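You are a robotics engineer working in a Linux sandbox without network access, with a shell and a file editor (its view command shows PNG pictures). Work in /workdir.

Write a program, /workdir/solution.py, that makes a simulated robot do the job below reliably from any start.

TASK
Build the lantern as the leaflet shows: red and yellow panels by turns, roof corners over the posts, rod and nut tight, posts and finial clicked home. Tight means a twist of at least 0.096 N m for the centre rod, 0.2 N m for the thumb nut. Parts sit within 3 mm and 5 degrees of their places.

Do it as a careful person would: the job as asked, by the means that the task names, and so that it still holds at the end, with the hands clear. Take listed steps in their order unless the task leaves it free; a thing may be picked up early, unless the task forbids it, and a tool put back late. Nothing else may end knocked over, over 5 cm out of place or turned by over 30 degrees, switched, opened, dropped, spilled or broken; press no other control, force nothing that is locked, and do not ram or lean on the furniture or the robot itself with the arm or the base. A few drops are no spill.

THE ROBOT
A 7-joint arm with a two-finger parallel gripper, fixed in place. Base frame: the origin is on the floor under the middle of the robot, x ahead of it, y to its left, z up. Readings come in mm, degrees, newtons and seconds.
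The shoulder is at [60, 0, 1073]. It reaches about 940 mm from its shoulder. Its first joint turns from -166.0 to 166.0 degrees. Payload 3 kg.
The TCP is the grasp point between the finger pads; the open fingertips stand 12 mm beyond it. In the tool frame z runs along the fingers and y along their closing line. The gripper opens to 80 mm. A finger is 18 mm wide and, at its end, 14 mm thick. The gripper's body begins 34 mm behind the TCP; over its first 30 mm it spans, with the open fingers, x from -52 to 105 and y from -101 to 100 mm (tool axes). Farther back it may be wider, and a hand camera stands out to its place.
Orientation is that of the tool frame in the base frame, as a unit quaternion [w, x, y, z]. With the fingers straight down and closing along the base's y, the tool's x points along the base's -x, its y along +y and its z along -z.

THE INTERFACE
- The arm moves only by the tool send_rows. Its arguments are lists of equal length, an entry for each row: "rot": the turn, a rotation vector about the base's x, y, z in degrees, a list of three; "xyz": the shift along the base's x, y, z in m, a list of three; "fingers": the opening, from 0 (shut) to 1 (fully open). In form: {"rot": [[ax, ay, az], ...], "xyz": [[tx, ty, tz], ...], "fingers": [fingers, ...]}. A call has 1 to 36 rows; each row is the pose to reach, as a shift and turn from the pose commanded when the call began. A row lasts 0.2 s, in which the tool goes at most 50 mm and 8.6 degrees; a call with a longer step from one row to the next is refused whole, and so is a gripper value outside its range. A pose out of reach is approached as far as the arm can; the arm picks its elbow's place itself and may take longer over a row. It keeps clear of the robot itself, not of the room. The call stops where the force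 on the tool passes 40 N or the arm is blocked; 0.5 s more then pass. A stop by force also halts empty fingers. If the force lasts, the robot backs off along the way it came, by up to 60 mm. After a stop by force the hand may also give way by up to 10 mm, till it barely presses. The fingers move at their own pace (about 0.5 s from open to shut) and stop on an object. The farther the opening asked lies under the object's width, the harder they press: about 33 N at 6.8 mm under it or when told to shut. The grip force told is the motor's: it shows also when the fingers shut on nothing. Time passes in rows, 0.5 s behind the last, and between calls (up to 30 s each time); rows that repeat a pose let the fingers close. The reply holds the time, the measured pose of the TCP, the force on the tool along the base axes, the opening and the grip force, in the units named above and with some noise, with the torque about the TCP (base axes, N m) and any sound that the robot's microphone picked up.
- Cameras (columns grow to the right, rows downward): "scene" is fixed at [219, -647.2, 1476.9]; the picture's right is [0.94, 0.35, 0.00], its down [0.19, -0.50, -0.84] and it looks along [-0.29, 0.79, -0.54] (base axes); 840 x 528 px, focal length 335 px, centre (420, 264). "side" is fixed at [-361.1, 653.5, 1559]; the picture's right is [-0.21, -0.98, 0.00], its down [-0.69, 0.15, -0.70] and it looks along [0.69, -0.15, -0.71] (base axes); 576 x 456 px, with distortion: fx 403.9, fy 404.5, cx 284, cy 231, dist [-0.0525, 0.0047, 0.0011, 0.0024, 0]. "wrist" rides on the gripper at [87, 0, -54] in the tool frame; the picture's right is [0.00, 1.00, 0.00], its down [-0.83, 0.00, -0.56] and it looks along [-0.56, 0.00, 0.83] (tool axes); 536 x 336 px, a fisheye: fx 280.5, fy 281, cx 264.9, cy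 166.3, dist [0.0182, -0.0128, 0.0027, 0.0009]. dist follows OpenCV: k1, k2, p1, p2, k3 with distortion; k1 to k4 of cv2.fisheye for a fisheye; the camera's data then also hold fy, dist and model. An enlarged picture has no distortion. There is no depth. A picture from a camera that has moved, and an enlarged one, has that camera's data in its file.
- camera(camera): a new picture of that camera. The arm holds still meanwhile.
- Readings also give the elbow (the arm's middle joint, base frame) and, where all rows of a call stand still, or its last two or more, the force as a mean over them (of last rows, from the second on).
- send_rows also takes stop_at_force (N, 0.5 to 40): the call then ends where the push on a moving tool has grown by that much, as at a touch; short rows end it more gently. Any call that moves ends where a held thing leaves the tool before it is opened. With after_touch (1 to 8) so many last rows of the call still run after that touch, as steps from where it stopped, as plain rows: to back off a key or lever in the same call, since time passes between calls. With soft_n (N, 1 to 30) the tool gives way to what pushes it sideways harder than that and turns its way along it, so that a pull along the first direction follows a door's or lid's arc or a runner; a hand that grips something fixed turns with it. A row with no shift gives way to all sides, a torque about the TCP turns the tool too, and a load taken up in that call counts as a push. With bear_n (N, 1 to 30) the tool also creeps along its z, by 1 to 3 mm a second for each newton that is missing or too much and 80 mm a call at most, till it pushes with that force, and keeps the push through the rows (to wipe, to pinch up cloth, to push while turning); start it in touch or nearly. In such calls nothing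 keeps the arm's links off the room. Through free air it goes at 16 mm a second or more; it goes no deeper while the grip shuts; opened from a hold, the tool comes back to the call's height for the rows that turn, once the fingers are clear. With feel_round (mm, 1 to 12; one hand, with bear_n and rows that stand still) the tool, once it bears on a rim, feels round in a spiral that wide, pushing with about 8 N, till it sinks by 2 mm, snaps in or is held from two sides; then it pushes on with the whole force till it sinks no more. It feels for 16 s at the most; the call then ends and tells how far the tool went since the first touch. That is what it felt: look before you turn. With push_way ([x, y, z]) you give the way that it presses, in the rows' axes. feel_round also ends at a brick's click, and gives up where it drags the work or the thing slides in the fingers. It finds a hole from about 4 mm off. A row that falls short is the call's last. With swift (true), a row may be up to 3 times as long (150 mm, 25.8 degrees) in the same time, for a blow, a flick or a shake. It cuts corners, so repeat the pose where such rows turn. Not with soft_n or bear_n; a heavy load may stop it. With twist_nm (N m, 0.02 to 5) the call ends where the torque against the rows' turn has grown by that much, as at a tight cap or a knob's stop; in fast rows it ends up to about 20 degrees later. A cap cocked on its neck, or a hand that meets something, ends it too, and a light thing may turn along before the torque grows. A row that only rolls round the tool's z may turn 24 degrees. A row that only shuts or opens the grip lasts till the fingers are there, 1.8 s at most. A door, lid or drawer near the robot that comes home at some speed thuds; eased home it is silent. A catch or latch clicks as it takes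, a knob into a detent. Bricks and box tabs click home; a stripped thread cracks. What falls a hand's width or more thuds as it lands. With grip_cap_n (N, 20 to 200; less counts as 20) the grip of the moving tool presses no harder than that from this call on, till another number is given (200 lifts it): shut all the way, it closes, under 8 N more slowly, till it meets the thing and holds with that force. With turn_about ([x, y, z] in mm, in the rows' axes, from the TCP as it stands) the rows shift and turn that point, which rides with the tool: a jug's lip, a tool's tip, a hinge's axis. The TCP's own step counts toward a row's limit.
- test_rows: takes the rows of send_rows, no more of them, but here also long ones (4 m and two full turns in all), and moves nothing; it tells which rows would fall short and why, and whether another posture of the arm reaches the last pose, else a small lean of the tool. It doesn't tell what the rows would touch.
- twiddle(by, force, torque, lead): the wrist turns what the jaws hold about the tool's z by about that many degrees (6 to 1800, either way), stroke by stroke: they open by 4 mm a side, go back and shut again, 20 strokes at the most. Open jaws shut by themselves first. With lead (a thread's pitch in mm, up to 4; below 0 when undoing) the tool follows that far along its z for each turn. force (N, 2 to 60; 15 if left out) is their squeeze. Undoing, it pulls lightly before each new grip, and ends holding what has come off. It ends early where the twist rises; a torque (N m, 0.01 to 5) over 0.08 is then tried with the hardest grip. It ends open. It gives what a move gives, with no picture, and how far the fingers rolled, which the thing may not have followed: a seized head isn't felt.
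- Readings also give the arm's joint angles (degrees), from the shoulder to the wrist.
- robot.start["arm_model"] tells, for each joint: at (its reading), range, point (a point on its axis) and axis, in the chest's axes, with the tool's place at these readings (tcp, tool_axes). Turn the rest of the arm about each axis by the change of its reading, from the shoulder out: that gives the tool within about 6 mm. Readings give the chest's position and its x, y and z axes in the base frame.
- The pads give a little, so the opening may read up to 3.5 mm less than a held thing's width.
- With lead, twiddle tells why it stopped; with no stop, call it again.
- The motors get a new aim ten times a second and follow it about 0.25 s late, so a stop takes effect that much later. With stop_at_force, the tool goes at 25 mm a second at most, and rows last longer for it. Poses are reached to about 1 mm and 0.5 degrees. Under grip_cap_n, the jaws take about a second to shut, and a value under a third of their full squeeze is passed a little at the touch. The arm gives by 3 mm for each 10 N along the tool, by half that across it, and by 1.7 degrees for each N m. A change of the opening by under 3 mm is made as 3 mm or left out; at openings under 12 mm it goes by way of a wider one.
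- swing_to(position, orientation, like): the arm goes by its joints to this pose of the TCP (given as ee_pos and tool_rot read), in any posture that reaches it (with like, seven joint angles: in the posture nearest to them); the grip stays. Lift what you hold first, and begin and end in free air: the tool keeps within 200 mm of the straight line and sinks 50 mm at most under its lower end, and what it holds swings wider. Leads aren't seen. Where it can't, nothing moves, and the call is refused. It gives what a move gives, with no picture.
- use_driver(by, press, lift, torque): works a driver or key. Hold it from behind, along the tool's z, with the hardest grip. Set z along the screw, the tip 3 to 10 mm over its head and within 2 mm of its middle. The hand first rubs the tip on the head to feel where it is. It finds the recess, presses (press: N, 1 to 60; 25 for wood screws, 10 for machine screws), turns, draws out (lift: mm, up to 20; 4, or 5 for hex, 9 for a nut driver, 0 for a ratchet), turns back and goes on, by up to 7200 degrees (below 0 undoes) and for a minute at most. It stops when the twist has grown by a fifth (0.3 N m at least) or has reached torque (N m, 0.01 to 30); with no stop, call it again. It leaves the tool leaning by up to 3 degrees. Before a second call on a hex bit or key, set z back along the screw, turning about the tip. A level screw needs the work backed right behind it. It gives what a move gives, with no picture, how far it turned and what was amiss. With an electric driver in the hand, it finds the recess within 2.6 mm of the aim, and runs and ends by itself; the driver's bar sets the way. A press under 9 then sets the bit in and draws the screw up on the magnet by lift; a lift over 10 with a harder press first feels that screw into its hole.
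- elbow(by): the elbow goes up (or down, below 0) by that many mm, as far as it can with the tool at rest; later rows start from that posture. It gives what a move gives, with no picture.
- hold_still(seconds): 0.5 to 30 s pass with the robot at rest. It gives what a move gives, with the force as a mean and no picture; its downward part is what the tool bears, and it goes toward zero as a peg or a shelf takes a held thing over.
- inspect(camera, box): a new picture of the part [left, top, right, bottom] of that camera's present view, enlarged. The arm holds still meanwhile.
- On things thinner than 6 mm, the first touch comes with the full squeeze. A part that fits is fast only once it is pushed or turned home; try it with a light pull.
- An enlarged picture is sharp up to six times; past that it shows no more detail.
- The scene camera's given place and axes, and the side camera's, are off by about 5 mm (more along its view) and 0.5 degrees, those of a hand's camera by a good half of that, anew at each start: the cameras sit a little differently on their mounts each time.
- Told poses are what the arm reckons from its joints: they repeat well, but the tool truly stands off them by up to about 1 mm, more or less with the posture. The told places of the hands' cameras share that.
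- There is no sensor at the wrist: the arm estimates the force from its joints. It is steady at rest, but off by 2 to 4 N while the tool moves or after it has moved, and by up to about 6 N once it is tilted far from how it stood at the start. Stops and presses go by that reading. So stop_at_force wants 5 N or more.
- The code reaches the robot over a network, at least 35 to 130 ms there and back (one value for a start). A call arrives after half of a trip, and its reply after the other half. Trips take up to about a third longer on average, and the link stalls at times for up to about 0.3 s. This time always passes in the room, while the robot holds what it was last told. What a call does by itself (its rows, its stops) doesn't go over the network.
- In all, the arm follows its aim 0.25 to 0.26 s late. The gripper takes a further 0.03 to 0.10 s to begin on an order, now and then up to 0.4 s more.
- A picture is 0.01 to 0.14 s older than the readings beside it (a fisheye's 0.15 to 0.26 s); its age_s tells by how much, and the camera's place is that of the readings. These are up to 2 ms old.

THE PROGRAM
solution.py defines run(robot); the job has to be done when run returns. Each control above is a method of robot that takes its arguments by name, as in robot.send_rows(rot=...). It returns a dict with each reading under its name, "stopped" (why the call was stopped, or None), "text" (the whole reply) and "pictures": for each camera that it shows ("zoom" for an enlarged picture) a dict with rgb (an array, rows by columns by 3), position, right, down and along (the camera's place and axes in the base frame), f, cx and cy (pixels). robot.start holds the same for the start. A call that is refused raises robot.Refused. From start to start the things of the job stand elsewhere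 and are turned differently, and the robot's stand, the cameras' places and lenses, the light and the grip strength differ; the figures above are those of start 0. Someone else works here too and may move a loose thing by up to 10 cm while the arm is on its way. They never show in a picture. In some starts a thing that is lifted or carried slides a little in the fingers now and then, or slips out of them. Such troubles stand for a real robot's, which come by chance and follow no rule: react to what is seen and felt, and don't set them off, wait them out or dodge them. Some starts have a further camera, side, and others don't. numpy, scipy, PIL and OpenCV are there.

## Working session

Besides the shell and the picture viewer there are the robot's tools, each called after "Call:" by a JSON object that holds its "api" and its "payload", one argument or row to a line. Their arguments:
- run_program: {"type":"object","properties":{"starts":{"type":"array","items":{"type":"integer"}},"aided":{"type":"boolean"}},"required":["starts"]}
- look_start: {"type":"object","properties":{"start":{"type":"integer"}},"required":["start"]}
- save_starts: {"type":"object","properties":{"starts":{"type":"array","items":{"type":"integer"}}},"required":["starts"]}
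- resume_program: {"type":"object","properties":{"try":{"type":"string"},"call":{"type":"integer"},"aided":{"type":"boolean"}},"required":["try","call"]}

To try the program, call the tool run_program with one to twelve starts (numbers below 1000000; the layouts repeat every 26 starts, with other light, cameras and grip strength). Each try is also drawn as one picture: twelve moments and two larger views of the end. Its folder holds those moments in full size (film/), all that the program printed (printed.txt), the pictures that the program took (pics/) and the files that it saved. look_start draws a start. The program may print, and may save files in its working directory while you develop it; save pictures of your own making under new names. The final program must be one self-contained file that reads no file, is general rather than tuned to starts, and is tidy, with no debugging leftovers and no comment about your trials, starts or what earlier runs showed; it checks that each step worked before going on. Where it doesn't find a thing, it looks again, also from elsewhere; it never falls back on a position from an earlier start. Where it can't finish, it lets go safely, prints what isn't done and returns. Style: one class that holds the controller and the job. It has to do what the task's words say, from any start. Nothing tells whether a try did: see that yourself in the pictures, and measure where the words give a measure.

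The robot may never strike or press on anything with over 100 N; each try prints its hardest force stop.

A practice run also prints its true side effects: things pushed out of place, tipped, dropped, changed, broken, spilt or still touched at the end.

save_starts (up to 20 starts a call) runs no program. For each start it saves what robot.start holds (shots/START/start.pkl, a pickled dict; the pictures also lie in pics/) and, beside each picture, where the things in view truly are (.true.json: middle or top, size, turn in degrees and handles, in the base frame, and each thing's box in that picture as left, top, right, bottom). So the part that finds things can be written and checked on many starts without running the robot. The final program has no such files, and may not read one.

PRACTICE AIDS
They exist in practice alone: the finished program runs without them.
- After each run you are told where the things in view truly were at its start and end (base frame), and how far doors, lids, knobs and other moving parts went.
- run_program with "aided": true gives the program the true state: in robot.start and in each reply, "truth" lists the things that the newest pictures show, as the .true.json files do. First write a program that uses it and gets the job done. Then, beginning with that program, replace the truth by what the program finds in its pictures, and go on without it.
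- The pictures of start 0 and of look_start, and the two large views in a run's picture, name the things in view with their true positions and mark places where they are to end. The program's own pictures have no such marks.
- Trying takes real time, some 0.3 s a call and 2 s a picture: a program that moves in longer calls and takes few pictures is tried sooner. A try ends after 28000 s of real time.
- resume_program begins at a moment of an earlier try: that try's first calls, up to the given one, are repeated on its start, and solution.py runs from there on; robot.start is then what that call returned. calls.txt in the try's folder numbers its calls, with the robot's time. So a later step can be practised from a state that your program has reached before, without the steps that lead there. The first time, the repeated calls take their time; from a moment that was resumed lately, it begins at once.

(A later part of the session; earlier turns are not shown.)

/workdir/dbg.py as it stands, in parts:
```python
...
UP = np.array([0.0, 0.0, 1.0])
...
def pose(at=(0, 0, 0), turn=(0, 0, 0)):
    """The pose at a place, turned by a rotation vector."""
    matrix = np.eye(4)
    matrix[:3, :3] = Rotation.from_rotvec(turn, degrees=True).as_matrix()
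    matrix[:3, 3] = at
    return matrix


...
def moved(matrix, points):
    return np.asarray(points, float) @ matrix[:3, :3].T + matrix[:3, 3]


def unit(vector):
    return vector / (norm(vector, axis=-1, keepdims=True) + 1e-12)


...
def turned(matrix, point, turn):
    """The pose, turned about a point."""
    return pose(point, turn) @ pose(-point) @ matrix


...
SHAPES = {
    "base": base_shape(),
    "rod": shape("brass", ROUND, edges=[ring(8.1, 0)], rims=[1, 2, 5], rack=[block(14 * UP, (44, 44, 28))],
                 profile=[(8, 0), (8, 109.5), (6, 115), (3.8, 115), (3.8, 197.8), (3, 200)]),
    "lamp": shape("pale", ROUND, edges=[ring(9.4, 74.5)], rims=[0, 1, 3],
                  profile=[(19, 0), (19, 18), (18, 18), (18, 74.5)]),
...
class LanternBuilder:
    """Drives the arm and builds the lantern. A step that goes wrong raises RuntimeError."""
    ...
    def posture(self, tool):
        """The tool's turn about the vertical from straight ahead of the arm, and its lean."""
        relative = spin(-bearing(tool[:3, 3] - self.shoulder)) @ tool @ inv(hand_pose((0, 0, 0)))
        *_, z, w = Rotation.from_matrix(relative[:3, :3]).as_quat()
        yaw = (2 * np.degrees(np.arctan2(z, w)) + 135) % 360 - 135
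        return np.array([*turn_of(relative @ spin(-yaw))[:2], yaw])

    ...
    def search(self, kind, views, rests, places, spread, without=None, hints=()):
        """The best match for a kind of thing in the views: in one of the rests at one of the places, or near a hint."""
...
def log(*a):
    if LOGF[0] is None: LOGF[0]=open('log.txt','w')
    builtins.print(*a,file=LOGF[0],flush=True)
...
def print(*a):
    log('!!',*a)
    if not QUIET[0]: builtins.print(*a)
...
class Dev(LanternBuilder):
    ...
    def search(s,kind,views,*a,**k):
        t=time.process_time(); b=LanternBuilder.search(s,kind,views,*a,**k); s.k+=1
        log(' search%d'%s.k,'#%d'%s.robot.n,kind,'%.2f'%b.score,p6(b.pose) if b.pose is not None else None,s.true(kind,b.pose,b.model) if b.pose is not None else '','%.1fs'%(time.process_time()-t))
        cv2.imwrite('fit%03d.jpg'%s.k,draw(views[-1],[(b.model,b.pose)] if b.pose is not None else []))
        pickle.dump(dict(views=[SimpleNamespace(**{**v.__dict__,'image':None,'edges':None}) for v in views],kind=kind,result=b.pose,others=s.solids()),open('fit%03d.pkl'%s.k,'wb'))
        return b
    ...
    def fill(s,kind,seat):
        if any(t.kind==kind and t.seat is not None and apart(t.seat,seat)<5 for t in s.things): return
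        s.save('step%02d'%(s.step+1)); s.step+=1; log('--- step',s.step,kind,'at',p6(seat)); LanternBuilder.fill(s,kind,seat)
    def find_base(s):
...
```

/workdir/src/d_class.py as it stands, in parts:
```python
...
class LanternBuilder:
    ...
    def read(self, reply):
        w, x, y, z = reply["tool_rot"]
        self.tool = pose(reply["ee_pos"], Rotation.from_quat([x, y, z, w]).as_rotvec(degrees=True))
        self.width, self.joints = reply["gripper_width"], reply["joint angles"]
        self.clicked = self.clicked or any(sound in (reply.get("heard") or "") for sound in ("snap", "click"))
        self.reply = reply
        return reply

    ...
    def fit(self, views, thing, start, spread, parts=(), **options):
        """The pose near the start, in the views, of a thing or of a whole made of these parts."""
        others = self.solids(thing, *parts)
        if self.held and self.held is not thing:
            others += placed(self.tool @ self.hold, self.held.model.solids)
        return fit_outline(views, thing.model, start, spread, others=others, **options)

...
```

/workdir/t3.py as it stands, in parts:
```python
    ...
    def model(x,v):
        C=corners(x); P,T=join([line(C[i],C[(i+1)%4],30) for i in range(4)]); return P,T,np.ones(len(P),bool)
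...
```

Call:
{"api": "run_program", "payload": {
  "starts": [93,94,95,96,97,98,99,100],
  "aided": true
}}

```text
start 93: the program ran to its end; ended at 2960 s after 1178 calls; force stops 0; side effects: nl roof is still touched; picture: runs/050_start93/film.png
truly, at the start (base frame, mm): lantern base middle [426.0, 506.0, 763.0], turned -104.0 degrees; red panel middle [565.0, 384.0, 814.0], turned -124.0 degrees; yellow panel middle [690.0, 300.0, 814.0], turned -124.0 degrees; red panel middle [607.0, 356.0, 814.0], turned -124.0 degrees; yellow panel middle [731.0, 272.0, 814.0], turned -124.0 degrees; red panel middle [648.0, 328.0, 814.0], turned -124.0 degrees; yellow panel middle [773.0, 244.0, 814.0], turned -124.0 degrees; tube lamp middle [674.0, 197.0, 785.0], turned 36.0 degrees; spoked top frame middle [535.0, 223.0, 760.0], turned -34.0 degrees; lantern roof middle [163.0, 601.0, 772.0], turned -45.0 degrees; centre rod middle [99.0, 757.0, 848.0], turned 45.0 degrees; thumb nut middle [638.0, 144.0, 754.0], turned -69.0 degrees; roof finial middle [25.0, 682.0, 764.0], turned 45.0 degrees; corner post middle [152.0, 824.0, 820.0], turned 45.0 degrees; corner post middle [188.0, 788.0, 820.0], turned 45.0 degrees; corner post middle [223.0, 753.0, 820.0], turned 45.0 degrees
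truly, at the end (base frame, mm): 
['post*:1', 'red panel*:FAIL', 'red panel:2', 'red panel:1', 'yellow panel*:1', 'frame*:1', 'nut*L:FAIL']
step 17 real 4655 s sim 2959.7

start 94: the program ran to its end; ended at 3982 s after 1243 calls; force stops 2, the hardest at 40 N; side effects: nl pane5 on the floor; picture: runs/050_start94/film.png
truly, at the start (base frame, mm): lantern base middle [517.0, 425.0, 763.0], turned -39.0 degrees; red panel middle [675.0, 357.0, 814.0], turned -135.0 degrees; yellow panel middle [781.0, 251.0, 814.0], turned -135.0 degrees; red panel middle [711.0, 322.0, 814.0], turned -135.0 degrees; yellow panel middle [817.0, 215.0, 814.0], turned -135.0 degrees; red panel middle [746.0, 286.0, 814.0], turned -135.0 degrees; yellow panel middle [852.0, 180.0, 814.0], turned -135.0 degrees; tube lamp middle [788.0, 145.0, 785.0], turned -148.0 degrees; spoked top frame middle [615.0, 205.0, 760.0], turned -45.0 degrees; lantern roof middle [294.0, 563.0, 772.0], turned -48.0 degrees; centre rod middle [209.0, 727.0, 848.0], turned 46.0 degrees; thumb nut middle [719.0, 76.0, 754.0], turned -65.0 degrees; roof finial middle [102.0, 617.0, 759.0], turned 63.0 degrees; corner post middle [261.0, 795.0, 820.0], turned 46.0 degrees; corner post middle [297.0, 760.0, 820.0], turned 46.0 degrees; corner post middle [333.0, 725.0, 820.0], turned 46.0 degrees
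truly, at the end (base frame, mm): lantern base middle [519.0, 422.0, 763.0], turned -43.0 degrees; red panel middle [564.0, 473.0, 822.0], turned -43.0 degrees; yellow panel middle [585.0, 407.0, 822.0], turned -103.0 degrees; red panel middle [538.0, 358.0, 822.0], turned -163.0 degrees; yellow panel middle [498.0, 487.0, 822.0], turned -163.0 degrees; red panel middle [453.0, 437.0, 822.0], turned -103.0 degrees; yellow panel middle [339.0, 12.0, 2.0], turned 94.0 degrees; tube lamp middle [519.0, 423.0, 811.0], turned 39.0 degrees; spoked top frame middle [519.0, 423.0, 896.0], turned -43.0 degrees; lantern roof middle [519.0, 423.0, 925.0], turned -103.0 degrees; centre rod middle [519.0, 422.0, 875.0], turned 117.0 degrees; thumb nut middle [519.0, 422.0, 955.0], turned 28.0 degrees; roof finial middle [519.0, 422.0, 981.0], turned -6.0 degrees; corner post middle [444.0, 399.0, 828.0], turned 2.0 degrees; corner post middle [502.0, 346.0, 828.0], turned 17.0 degrees; corner post middle [461.0, 475.0, 828.0], turned 47.0 degrees
['lamp*:1', 'post*:FAIL', 'post*:1', 'post*:1', 'red panel*:1', 'yellow panel*L:FAIL', 'frame*:1', 'roof*:1', 'nut*:1', 'finial*:1']
step 18 real 6315 s sim 3982.2

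start 95: the program ran to its end; ended at 4912 s after 1563 calls; force stops 1, the hardest at 40 N; side effects: none; picture: runs/050_start95/film.png
truly, at the start (base frame, mm): lantern base middle [413.0, 491.0, 763.0], turned 29.0 degrees; red panel middle [569.0, 392.0, 814.0], turned -135.0 degrees; yellow panel middle [675.0, 286.0, 814.0], turned -135.0 degrees; red panel middle [605.0, 357.0, 814.0], turned -135.0 degrees; yellow panel middle [711.0, 251.0, 814.0], turned -135.0 degrees; red panel middle [640.0, 322.0, 814.0], turned -135.0 degrees; yellow panel middle [746.0, 216.0, 814.0], turned -135.0 degrees; tube lamp middle [663.0, 191.0, 785.0], turned 132.0 degrees; spoked top frame middle [509.0, 240.0, 760.0], turned -45.0 degrees; lantern roof middle [165.0, 604.0, 772.0], turned -46.0 degrees; centre rod middle [106.0, 761.0, 848.0], turned 44.0 degrees; thumb nut middle [583.0, 88.0, 754.0], turned 45.0 degrees; roof finial middle [16.0, 676.0, 759.0], turned 155.0 degrees; corner post middle [161.0, 827.0, 820.0], turned 44.0 degrees; corner post middle [195.0, 791.0, 820.0], turned 44.0 degrees; corner post middle [229.0, 754.0, 820.0], turned 44.0 degrees
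truly, at the end (base frame, mm): lantern base middle [413.0, 491.0, 763.0], turned 28.0 degrees; red panel middle [445.0, 526.0, 829.0], turned 11.0 degrees; yellow panel middle [381.0, 551.0, 822.0], turned -152.0 degrees; red panel middle [446.0, 432.0, 822.0], turned -151.0 degrees; yellow panel middle [510.0, 572.0, 742.0], turned 45.0 degrees; red panel middle [345.0, 493.0, 822.0], turned -92.0 degrees; yellow panel middle [377.0, 434.0, 822.0], turned -31.0 degrees; tube lamp middle [412.0, 490.0, 811.0], turned -179.0 degrees; spoked top frame middle [413.0, 491.0, 896.0], turned 28.0 degrees; lantern roof middle [412.0, 491.0, 925.0], turned -151.0 degrees; centre rod middle [413.0, 491.0, 875.0], turned 121.0 degrees; thumb nut middle [413.0, 491.0, 955.0], turned 174.0 degrees; roof finial middle [413.0, 491.0, 981.0], turned -86.0 degrees; corner post middle [344.0, 454.0, 828.0], turned -3.0 degrees; corner post middle [411.0, 413.0, 828.0], turned 12.0 degrees; corner post middle [346.0, 532.0, 828.0], turned 42.0 degrees
['red panel*L:FAIL', 'yellow panel:FAIL', 'yellow panel*L:2', 'roof*L:1', 'finial*:1']
step 18 real 7445 s sim 4911.8

start 96: the program ran to its end; ended at 1743 s after 963 calls; force stops 1, the hardest at 40 N; side effects: none; picture: runs/050_start96/film.png
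truly, at the start (base frame, mm): lantern base middle [483.0, 450.0, 763.0], turned 133.0 degrees; red panel middle [587.0, 274.0, 814.0], turned -134.0 degrees; yellow panel middle [694.0, 169.0, 814.0], turned -134.0 degrees; red panel middle [623.0, 239.0, 814.0], turned -134.0 degrees; yellow panel middle [730.0, 134.0, 814.0], turned -134.0 degrees; red panel middle [658.0, 204.0, 814.0], turned -134.0 degrees; yellow panel middle [766.0, 99.0, 814.0], turned -134.0 degrees; tube lamp middle [688.0, 69.0, 785.0], turned 163.0 degrees; spoked top frame middle [528.0, 122.0, 760.0], turned -44.0 degrees; lantern roof middle [199.0, 482.0, 772.0], turned 36.0 degrees; centre rod middle [134.0, 651.0, 848.0], turned 45.0 degrees; thumb nut middle [577.0, -11.0, 754.0], turned -44.0 degrees; roof finial middle [60.0, 576.0, 764.0], turned 45.0 degrees; corner post middle [187.0, 718.0, 820.0], turned 45.0 degrees; corner post middle [223.0, 682.0, 820.0], turned 45.0 degrees; corner post middle [258.0, 647.0, 820.0], turned 45.0 degrees
truly, at the end (base frame, mm): lantern base middle [482.0, 450.0, 763.0], turned 133.0 degrees; red panel middle [418.0, 471.0, 822.0], turned -108.0 degrees; yellow panel middle [467.0, 516.0, 822.0], turned -167.0 degrees; red panel middle [497.0, 385.0, 822.0], turned -167.0 degrees; yellow panel middle [547.0, 430.0, 822.0], turned -108.0 degrees; red panel middle [658.0, 204.0, 814.0], turned -134.0 degrees; yellow panel middle [433.0, 405.0, 822.0], turned -48.0 degrees; tube lamp middle [481.0, 451.0, 811.0], turned 176.0 degrees; spoked top frame middle [482.0, 451.0, 895.0], turned -108.0 degrees; lantern roof middle [481.0, 451.0, 924.0], turned -48.0 degrees; centre rod middle [482.0, 450.0, 874.0], turned 121.0 degrees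; thumb nut middle [520.0, 202.0, 754.0], turned -42.0 degrees; roof finial middle [60.0, 576.0, 764.0], turned 45.0 degrees; corner post middle [187.0, 718.0, 820.0], turned 45.0 degrees; corner post middle [223.0, 682.0, 820.0], turned 45.0 degrees; corner post middle [446.0, 279.0, 747.0], turned 77.0 degrees
['post*:FAIL', 'post:FAIL', 'post:FAIL', 'red panel:FAIL', 'red panel:1', 'frame*:1', 'roof*:1', 'nut*:FAIL']
step 17 real 2539 s sim 1743.0

start 97: the program ran to its end; ended at 3585 s after 1220 calls; force stops 0; side effects: none; picture: runs/050_start97/film.png
truly, at the start (base frame, mm): lantern base middle [540.0, 402.0, 763.0], turned 43.0 degrees; red panel middle [711.0, 322.0, 814.0], turned -135.0 degrees; yellow panel middle [817.0, 216.0, 814.0], turned -135.0 degrees; red panel middle [746.0, 286.0, 814.0], turned -135.0 degrees; yellow panel middle [852.0, 180.0, 814.0], turned -135.0 degrees; red panel middle [781.0, 251.0, 814.0], turned -135.0 degrees; yellow panel middle [887.0, 145.0, 814.0], turned -135.0 degrees; tube lamp middle [805.0, 139.0, 785.0], turned 53.0 degrees; spoked top frame middle [651.0, 170.0, 760.0], turned -45.0 degrees; lantern roof middle [332.0, 510.0, 772.0], turned -51.0 degrees; centre rod middle [244.0, 690.0, 848.0], turned 46.0 degrees; thumb nut middle [696.0, -9.0, 754.0], turned 118.0 degrees; roof finial middle [134.0, 551.0, 756.0], turned -97.0 degrees; corner post middle [296.0, 757.0, 820.0], turned 46.0 degrees; corner post middle [332.0, 722.0, 820.0], turned 46.0 degrees; corner post middle [368.0, 687.0, 820.0], turned 46.0 degrees
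truly, at the end (base frame, mm): lantern base middle [541.0, 400.0, 763.0], turned 41.0 degrees; red panel middle [563.0, 464.0, 822.0], turned 161.0 degrees; yellow panel middle [607.0, 413.0, 822.0], turned 101.0 degrees; red panel middle [585.0, 349.0, 822.0], turned 41.0 degrees; yellow panel middle [496.0, 450.0, 822.0], turned -139.0 degrees; red panel middle [474.0, 387.0, 822.0], turned -79.0 degrees; yellow panel middle [518.0, 336.0, 822.0], turned -19.0 degrees; tube lamp middle [542.0, 400.0, 811.0], turned -147.0 degrees; spoked top frame middle [540.0, 400.0, 896.0], turned -19.0 degrees; lantern roof middle [541.0, 400.0, 925.0], turned -80.0 degrees; centre rod middle [541.0, 400.0, 875.0], turned 124.0 degrees; thumb nut middle [541.0, 400.0, 955.0], turned 141.0 degrees; roof finial middle [541.0, 400.0, 981.0], turned 17.0 degrees; corner post middle [482.0, 349.0, 828.0], turned 10.0 degrees; corner post middle [467.0, 425.0, 828.0], turned -20.0 degrees; corner post middle [555.0, 323.0, 828.0], turned 10.0 degrees
['lamp*:1', 'post*L:1', 'red panel*L:2', 'red panel:1', 'yellow panel*L:2', 'yellow panel:1', 'yellow panel*:2', 'frame*:1', 'roof:1', 'nut*:1', 'finial*:1']
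step 18 real 5519 s sim 3584.9

start 98: the program ran to its end; ended at 2238 s after 864 calls; force stops 0; side effects: none; picture: runs/050_start98/film.png
truly, at the start (base frame, mm): lantern base middle [730.0, -39.0, 763.0], turned -3.0 degrees; red panel middle [772.0, -224.0, 814.0], turned -179.0 degrees; yellow panel middle [774.0, -374.0, 814.0], turned -179.0 degrees; red panel middle [773.0, -274.0, 814.0], turned -179.0 degrees; yellow panel middle [775.0, -424.0, 814.0], turned -179.0 degrees; red panel middle [774.0, -324.0, 814.0], turned -179.0 degrees; yellow panel middle [776.0, -474.0, 814.0], turned -179.0 degrees; tube lamp middle [699.0, -428.0, 785.0], turned 0.0 degrees; spoked top frame middle [623.0, -291.0, 760.0], turned -89.0 degrees; lantern roof middle [647.0, 198.0, 772.0], turned -87.0 degrees; centre rod middle [703.0, 357.0, 848.0], turned 3.0 degrees; thumb nut middle [576.0, -426.0, 754.0], turned 145.0 degrees; roof finial middle [576.0, 332.0, 759.0], turned 95.0 degrees; corner post middle [787.0, 371.0, 820.0], turned 3.0 degrees; corner post middle [790.0, 322.0, 820.0], turned 3.0 degrees; corner post middle [793.0, 272.0, 820.0], turned 3.0 degrees
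truly, at the end (base frame, mm): lantern base middle [730.0, -40.0, 763.0], turned -3.0 degrees; red panel middle [790.0, -8.0, 822.0], turned 117.0 degrees; yellow panel middle [786.0, -76.0, 822.0], turned -123.0 degrees; red panel middle [726.0, -107.0, 822.0], turned 177.0 degrees; yellow panel middle [733.0, 28.0, 822.0], turned 177.0 degrees; red panel middle [673.0, -3.0, 822.0], turned -123.0 degrees; yellow panel middle [669.0, -70.0, 822.0], turned 117.0 degrees; tube lamp middle [730.0, -40.0, 811.0], turned -3.0 degrees; spoked top frame middle [729.0, -40.0, 896.0], turned -3.0 degrees; lantern roof middle [734.0, 235.0, 772.0], turned 133.0 degrees; centre rod middle [730.0, -40.0, 874.0], turned 71.0 degrees; thumb nut middle [577.0, -425.0, 754.0], turned 145.0 degrees; roof finial middle [572.0, 333.0, 759.0], turned 162.0 degrees; corner post middle [652.0, -35.0, 828.0], turned -15.0 degrees; corner post middle [694.0, 30.0, 828.0], turned -48.0 degrees; corner post middle [687.0, -105.0, 828.0], turned -33.0 degrees
['lamp*:1', 'post*:1', 'red panel:1', 'red panel*:1', 'frame*:1', 'roof*L:FAIL']
step 16 real 3396 s sim 2238.3

start 99: the program ran to its end; ended at 3540 s after 1317 calls; force stops 0; side effects: nl finial on the floor; picture: runs/050_start99/film.png
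truly, at the start (base frame, mm): lantern base middle [462.0, 411.0, 763.0], turned -114.0 degrees; red panel middle [614.0, 300.0, 814.0], turned -135.0 degrees; yellow panel middle [721.0, 194.0, 814.0], turned -135.0 degrees; red panel middle [649.0, 265.0, 814.0], turned -135.0 degrees; yellow panel middle [756.0, 159.0, 814.0], turned -135.0 degrees; red panel middle [685.0, 229.0, 814.0], turned -135.0 degrees; yellow panel middle [792.0, 124.0, 814.0], turned -135.0 degrees; tube lamp middle [711.0, 90.0, 785.0], turned -68.0 degrees; spoked top frame middle [555.0, 147.0, 760.0], turned -45.0 degrees; lantern roof middle [198.0, 495.0, 772.0], turned -45.0 degrees; centre rod middle [134.0, 651.0, 848.0], turned 45.0 degrees; thumb nut middle [607.0, -35.0, 754.0], turned 101.0 degrees; roof finial middle [89.0, 579.0, 759.0], turned -142.0 degrees; corner post middle [187.0, 718.0, 820.0], turned 45.0 degrees; corner post middle [223.0, 682.0, 820.0], turned 45.0 degrees; corner post middle [258.0, 647.0, 820.0], turned 45.0 degrees
truly, at the end (base frame, mm): lantern base middle [462.0, 411.0, 763.0], turned -114.0 degrees; red panel middle [516.0, 451.0, 822.0], turned -54.0 degrees; yellow panel middle [454.0, 478.0, 822.0], turned -174.0 degrees; red panel middle [400.0, 439.0, 822.0], turned -113.0 degrees; yellow panel middle [524.0, 384.0, 822.0], turned -114.0 degrees; red panel middle [469.0, 344.0, 822.0], turned -174.0 degrees; yellow panel middle [408.0, 371.0, 822.0], turned -54.0 degrees; tube lamp middle [463.0, 411.0, 811.0], turned -99.0 degrees; spoked top frame middle [462.0, 411.0, 896.0], turned 126.0 degrees; lantern roof middle [461.0, 412.0, 925.0], turned -54.0 degrees; centre rod middle [462.0, 411.0, 875.0], turned 119.0 degrees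; thumb nut middle [462.0, 411.0, 955.0], turned -136.0 degrees; roof finial middle [121.0, 370.0, 11.0], turned 132.0 degrees; corner post middle [431.0, 340.0, 828.0], turned 9.0 degrees; corner post middle [385.0, 403.0, 828.0], turned -69.0 degrees; corner post middle [508.0, 348.0, 828.0], turned 22.0 degrees
['lamp*:1', 'post*:2', 'post*L:2', 'post*L:1', 'red panel*:1', 'frame*L:1', 'finial*L:FAIL']
step 18 real 5251 s sim 3539.7

start 100: the program ran to its end; ended at 1677 s after 754 calls; force stops 0; side effects: none; picture: runs/050_start100/film.png
truly, at the start (base frame, mm): lantern base middle [451.0, 398.0, 763.0], turned -56.0 degrees; red panel middle [640.0, 322.0, 814.0], turned -135.0 degrees; yellow panel middle [746.0, 216.0, 814.0], turned -135.0 degrees; red panel middle [675.0, 286.0, 814.0], turned -135.0 degrees; yellow panel middle [781.0, 180.0, 814.0], turned -135.0 degrees; red panel middle [711.0, 251.0, 814.0], turned -135.0 degrees; yellow panel middle [817.0, 145.0, 814.0], turned -135.0 degrees; tube lamp middle [751.0, 93.0, 785.0], turned -137.0 degrees; spoked top frame middle [580.0, 170.0, 760.0], turned -45.0 degrees; lantern roof middle [233.0, 530.0, 772.0], turned -45.0 degrees; centre rod middle [170.0, 686.0, 848.0], turned 45.0 degrees; thumb nut middle [669.0, 82.0, 754.0], turned 13.0 degrees; roof finial middle [103.0, 606.0, 759.0], turned -142.0 degrees; corner post middle [223.0, 753.0, 820.0], turned 45.0 degrees; corner post middle [258.0, 718.0, 820.0], turned 45.0 degrees; corner post middle [294.0, 682.0, 820.0], turned 45.0 degrees
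truly, at the end (base frame, mm): lantern base middle [452.0, 397.0, 763.0], turned -57.0 degrees; red panel middle [509.0, 434.0, 822.0], turned -57.0 degrees; yellow panel middle [449.0, 467.0, 822.0], turned -177.0 degrees; red panel middle [391.0, 428.0, 822.0], turned -117.0 degrees; yellow panel middle [512.0, 366.0, 822.0], turned -117.0 degrees; red panel middle [455.0, 330.0, 822.0], turned -177.0 degrees; yellow panel middle [395.0, 360.0, 822.0], turned -57.0 degrees; tube lamp middle [451.0, 397.0, 811.0], turned -104.0 degrees; spoked top frame middle [452.0, 398.0, 896.0], turned 123.0 degrees; lantern roof middle [452.0, 399.0, 925.0], turned -57.0 degrees; centre rod middle [452.0, 397.0, 874.0], turned 116.0 degrees; thumb nut middle [581.0, 273.0, 754.0], turned 13.0 degrees; roof finial middle [100.0, 609.0, 759.0], turned 152.0 degrees; corner post middle [417.0, 328.0, 828.0], turned 1.0 degrees; corner post middle [374.0, 393.0, 828.0], turned 3.0 degrees; corner post middle [494.0, 332.0, 828.0], turned 32.0 degrees
['post*:1', 'frame*L:1', 'roof*:1', 'nut*:FAIL']
step 17 real 2461 s sim 1676.7
```

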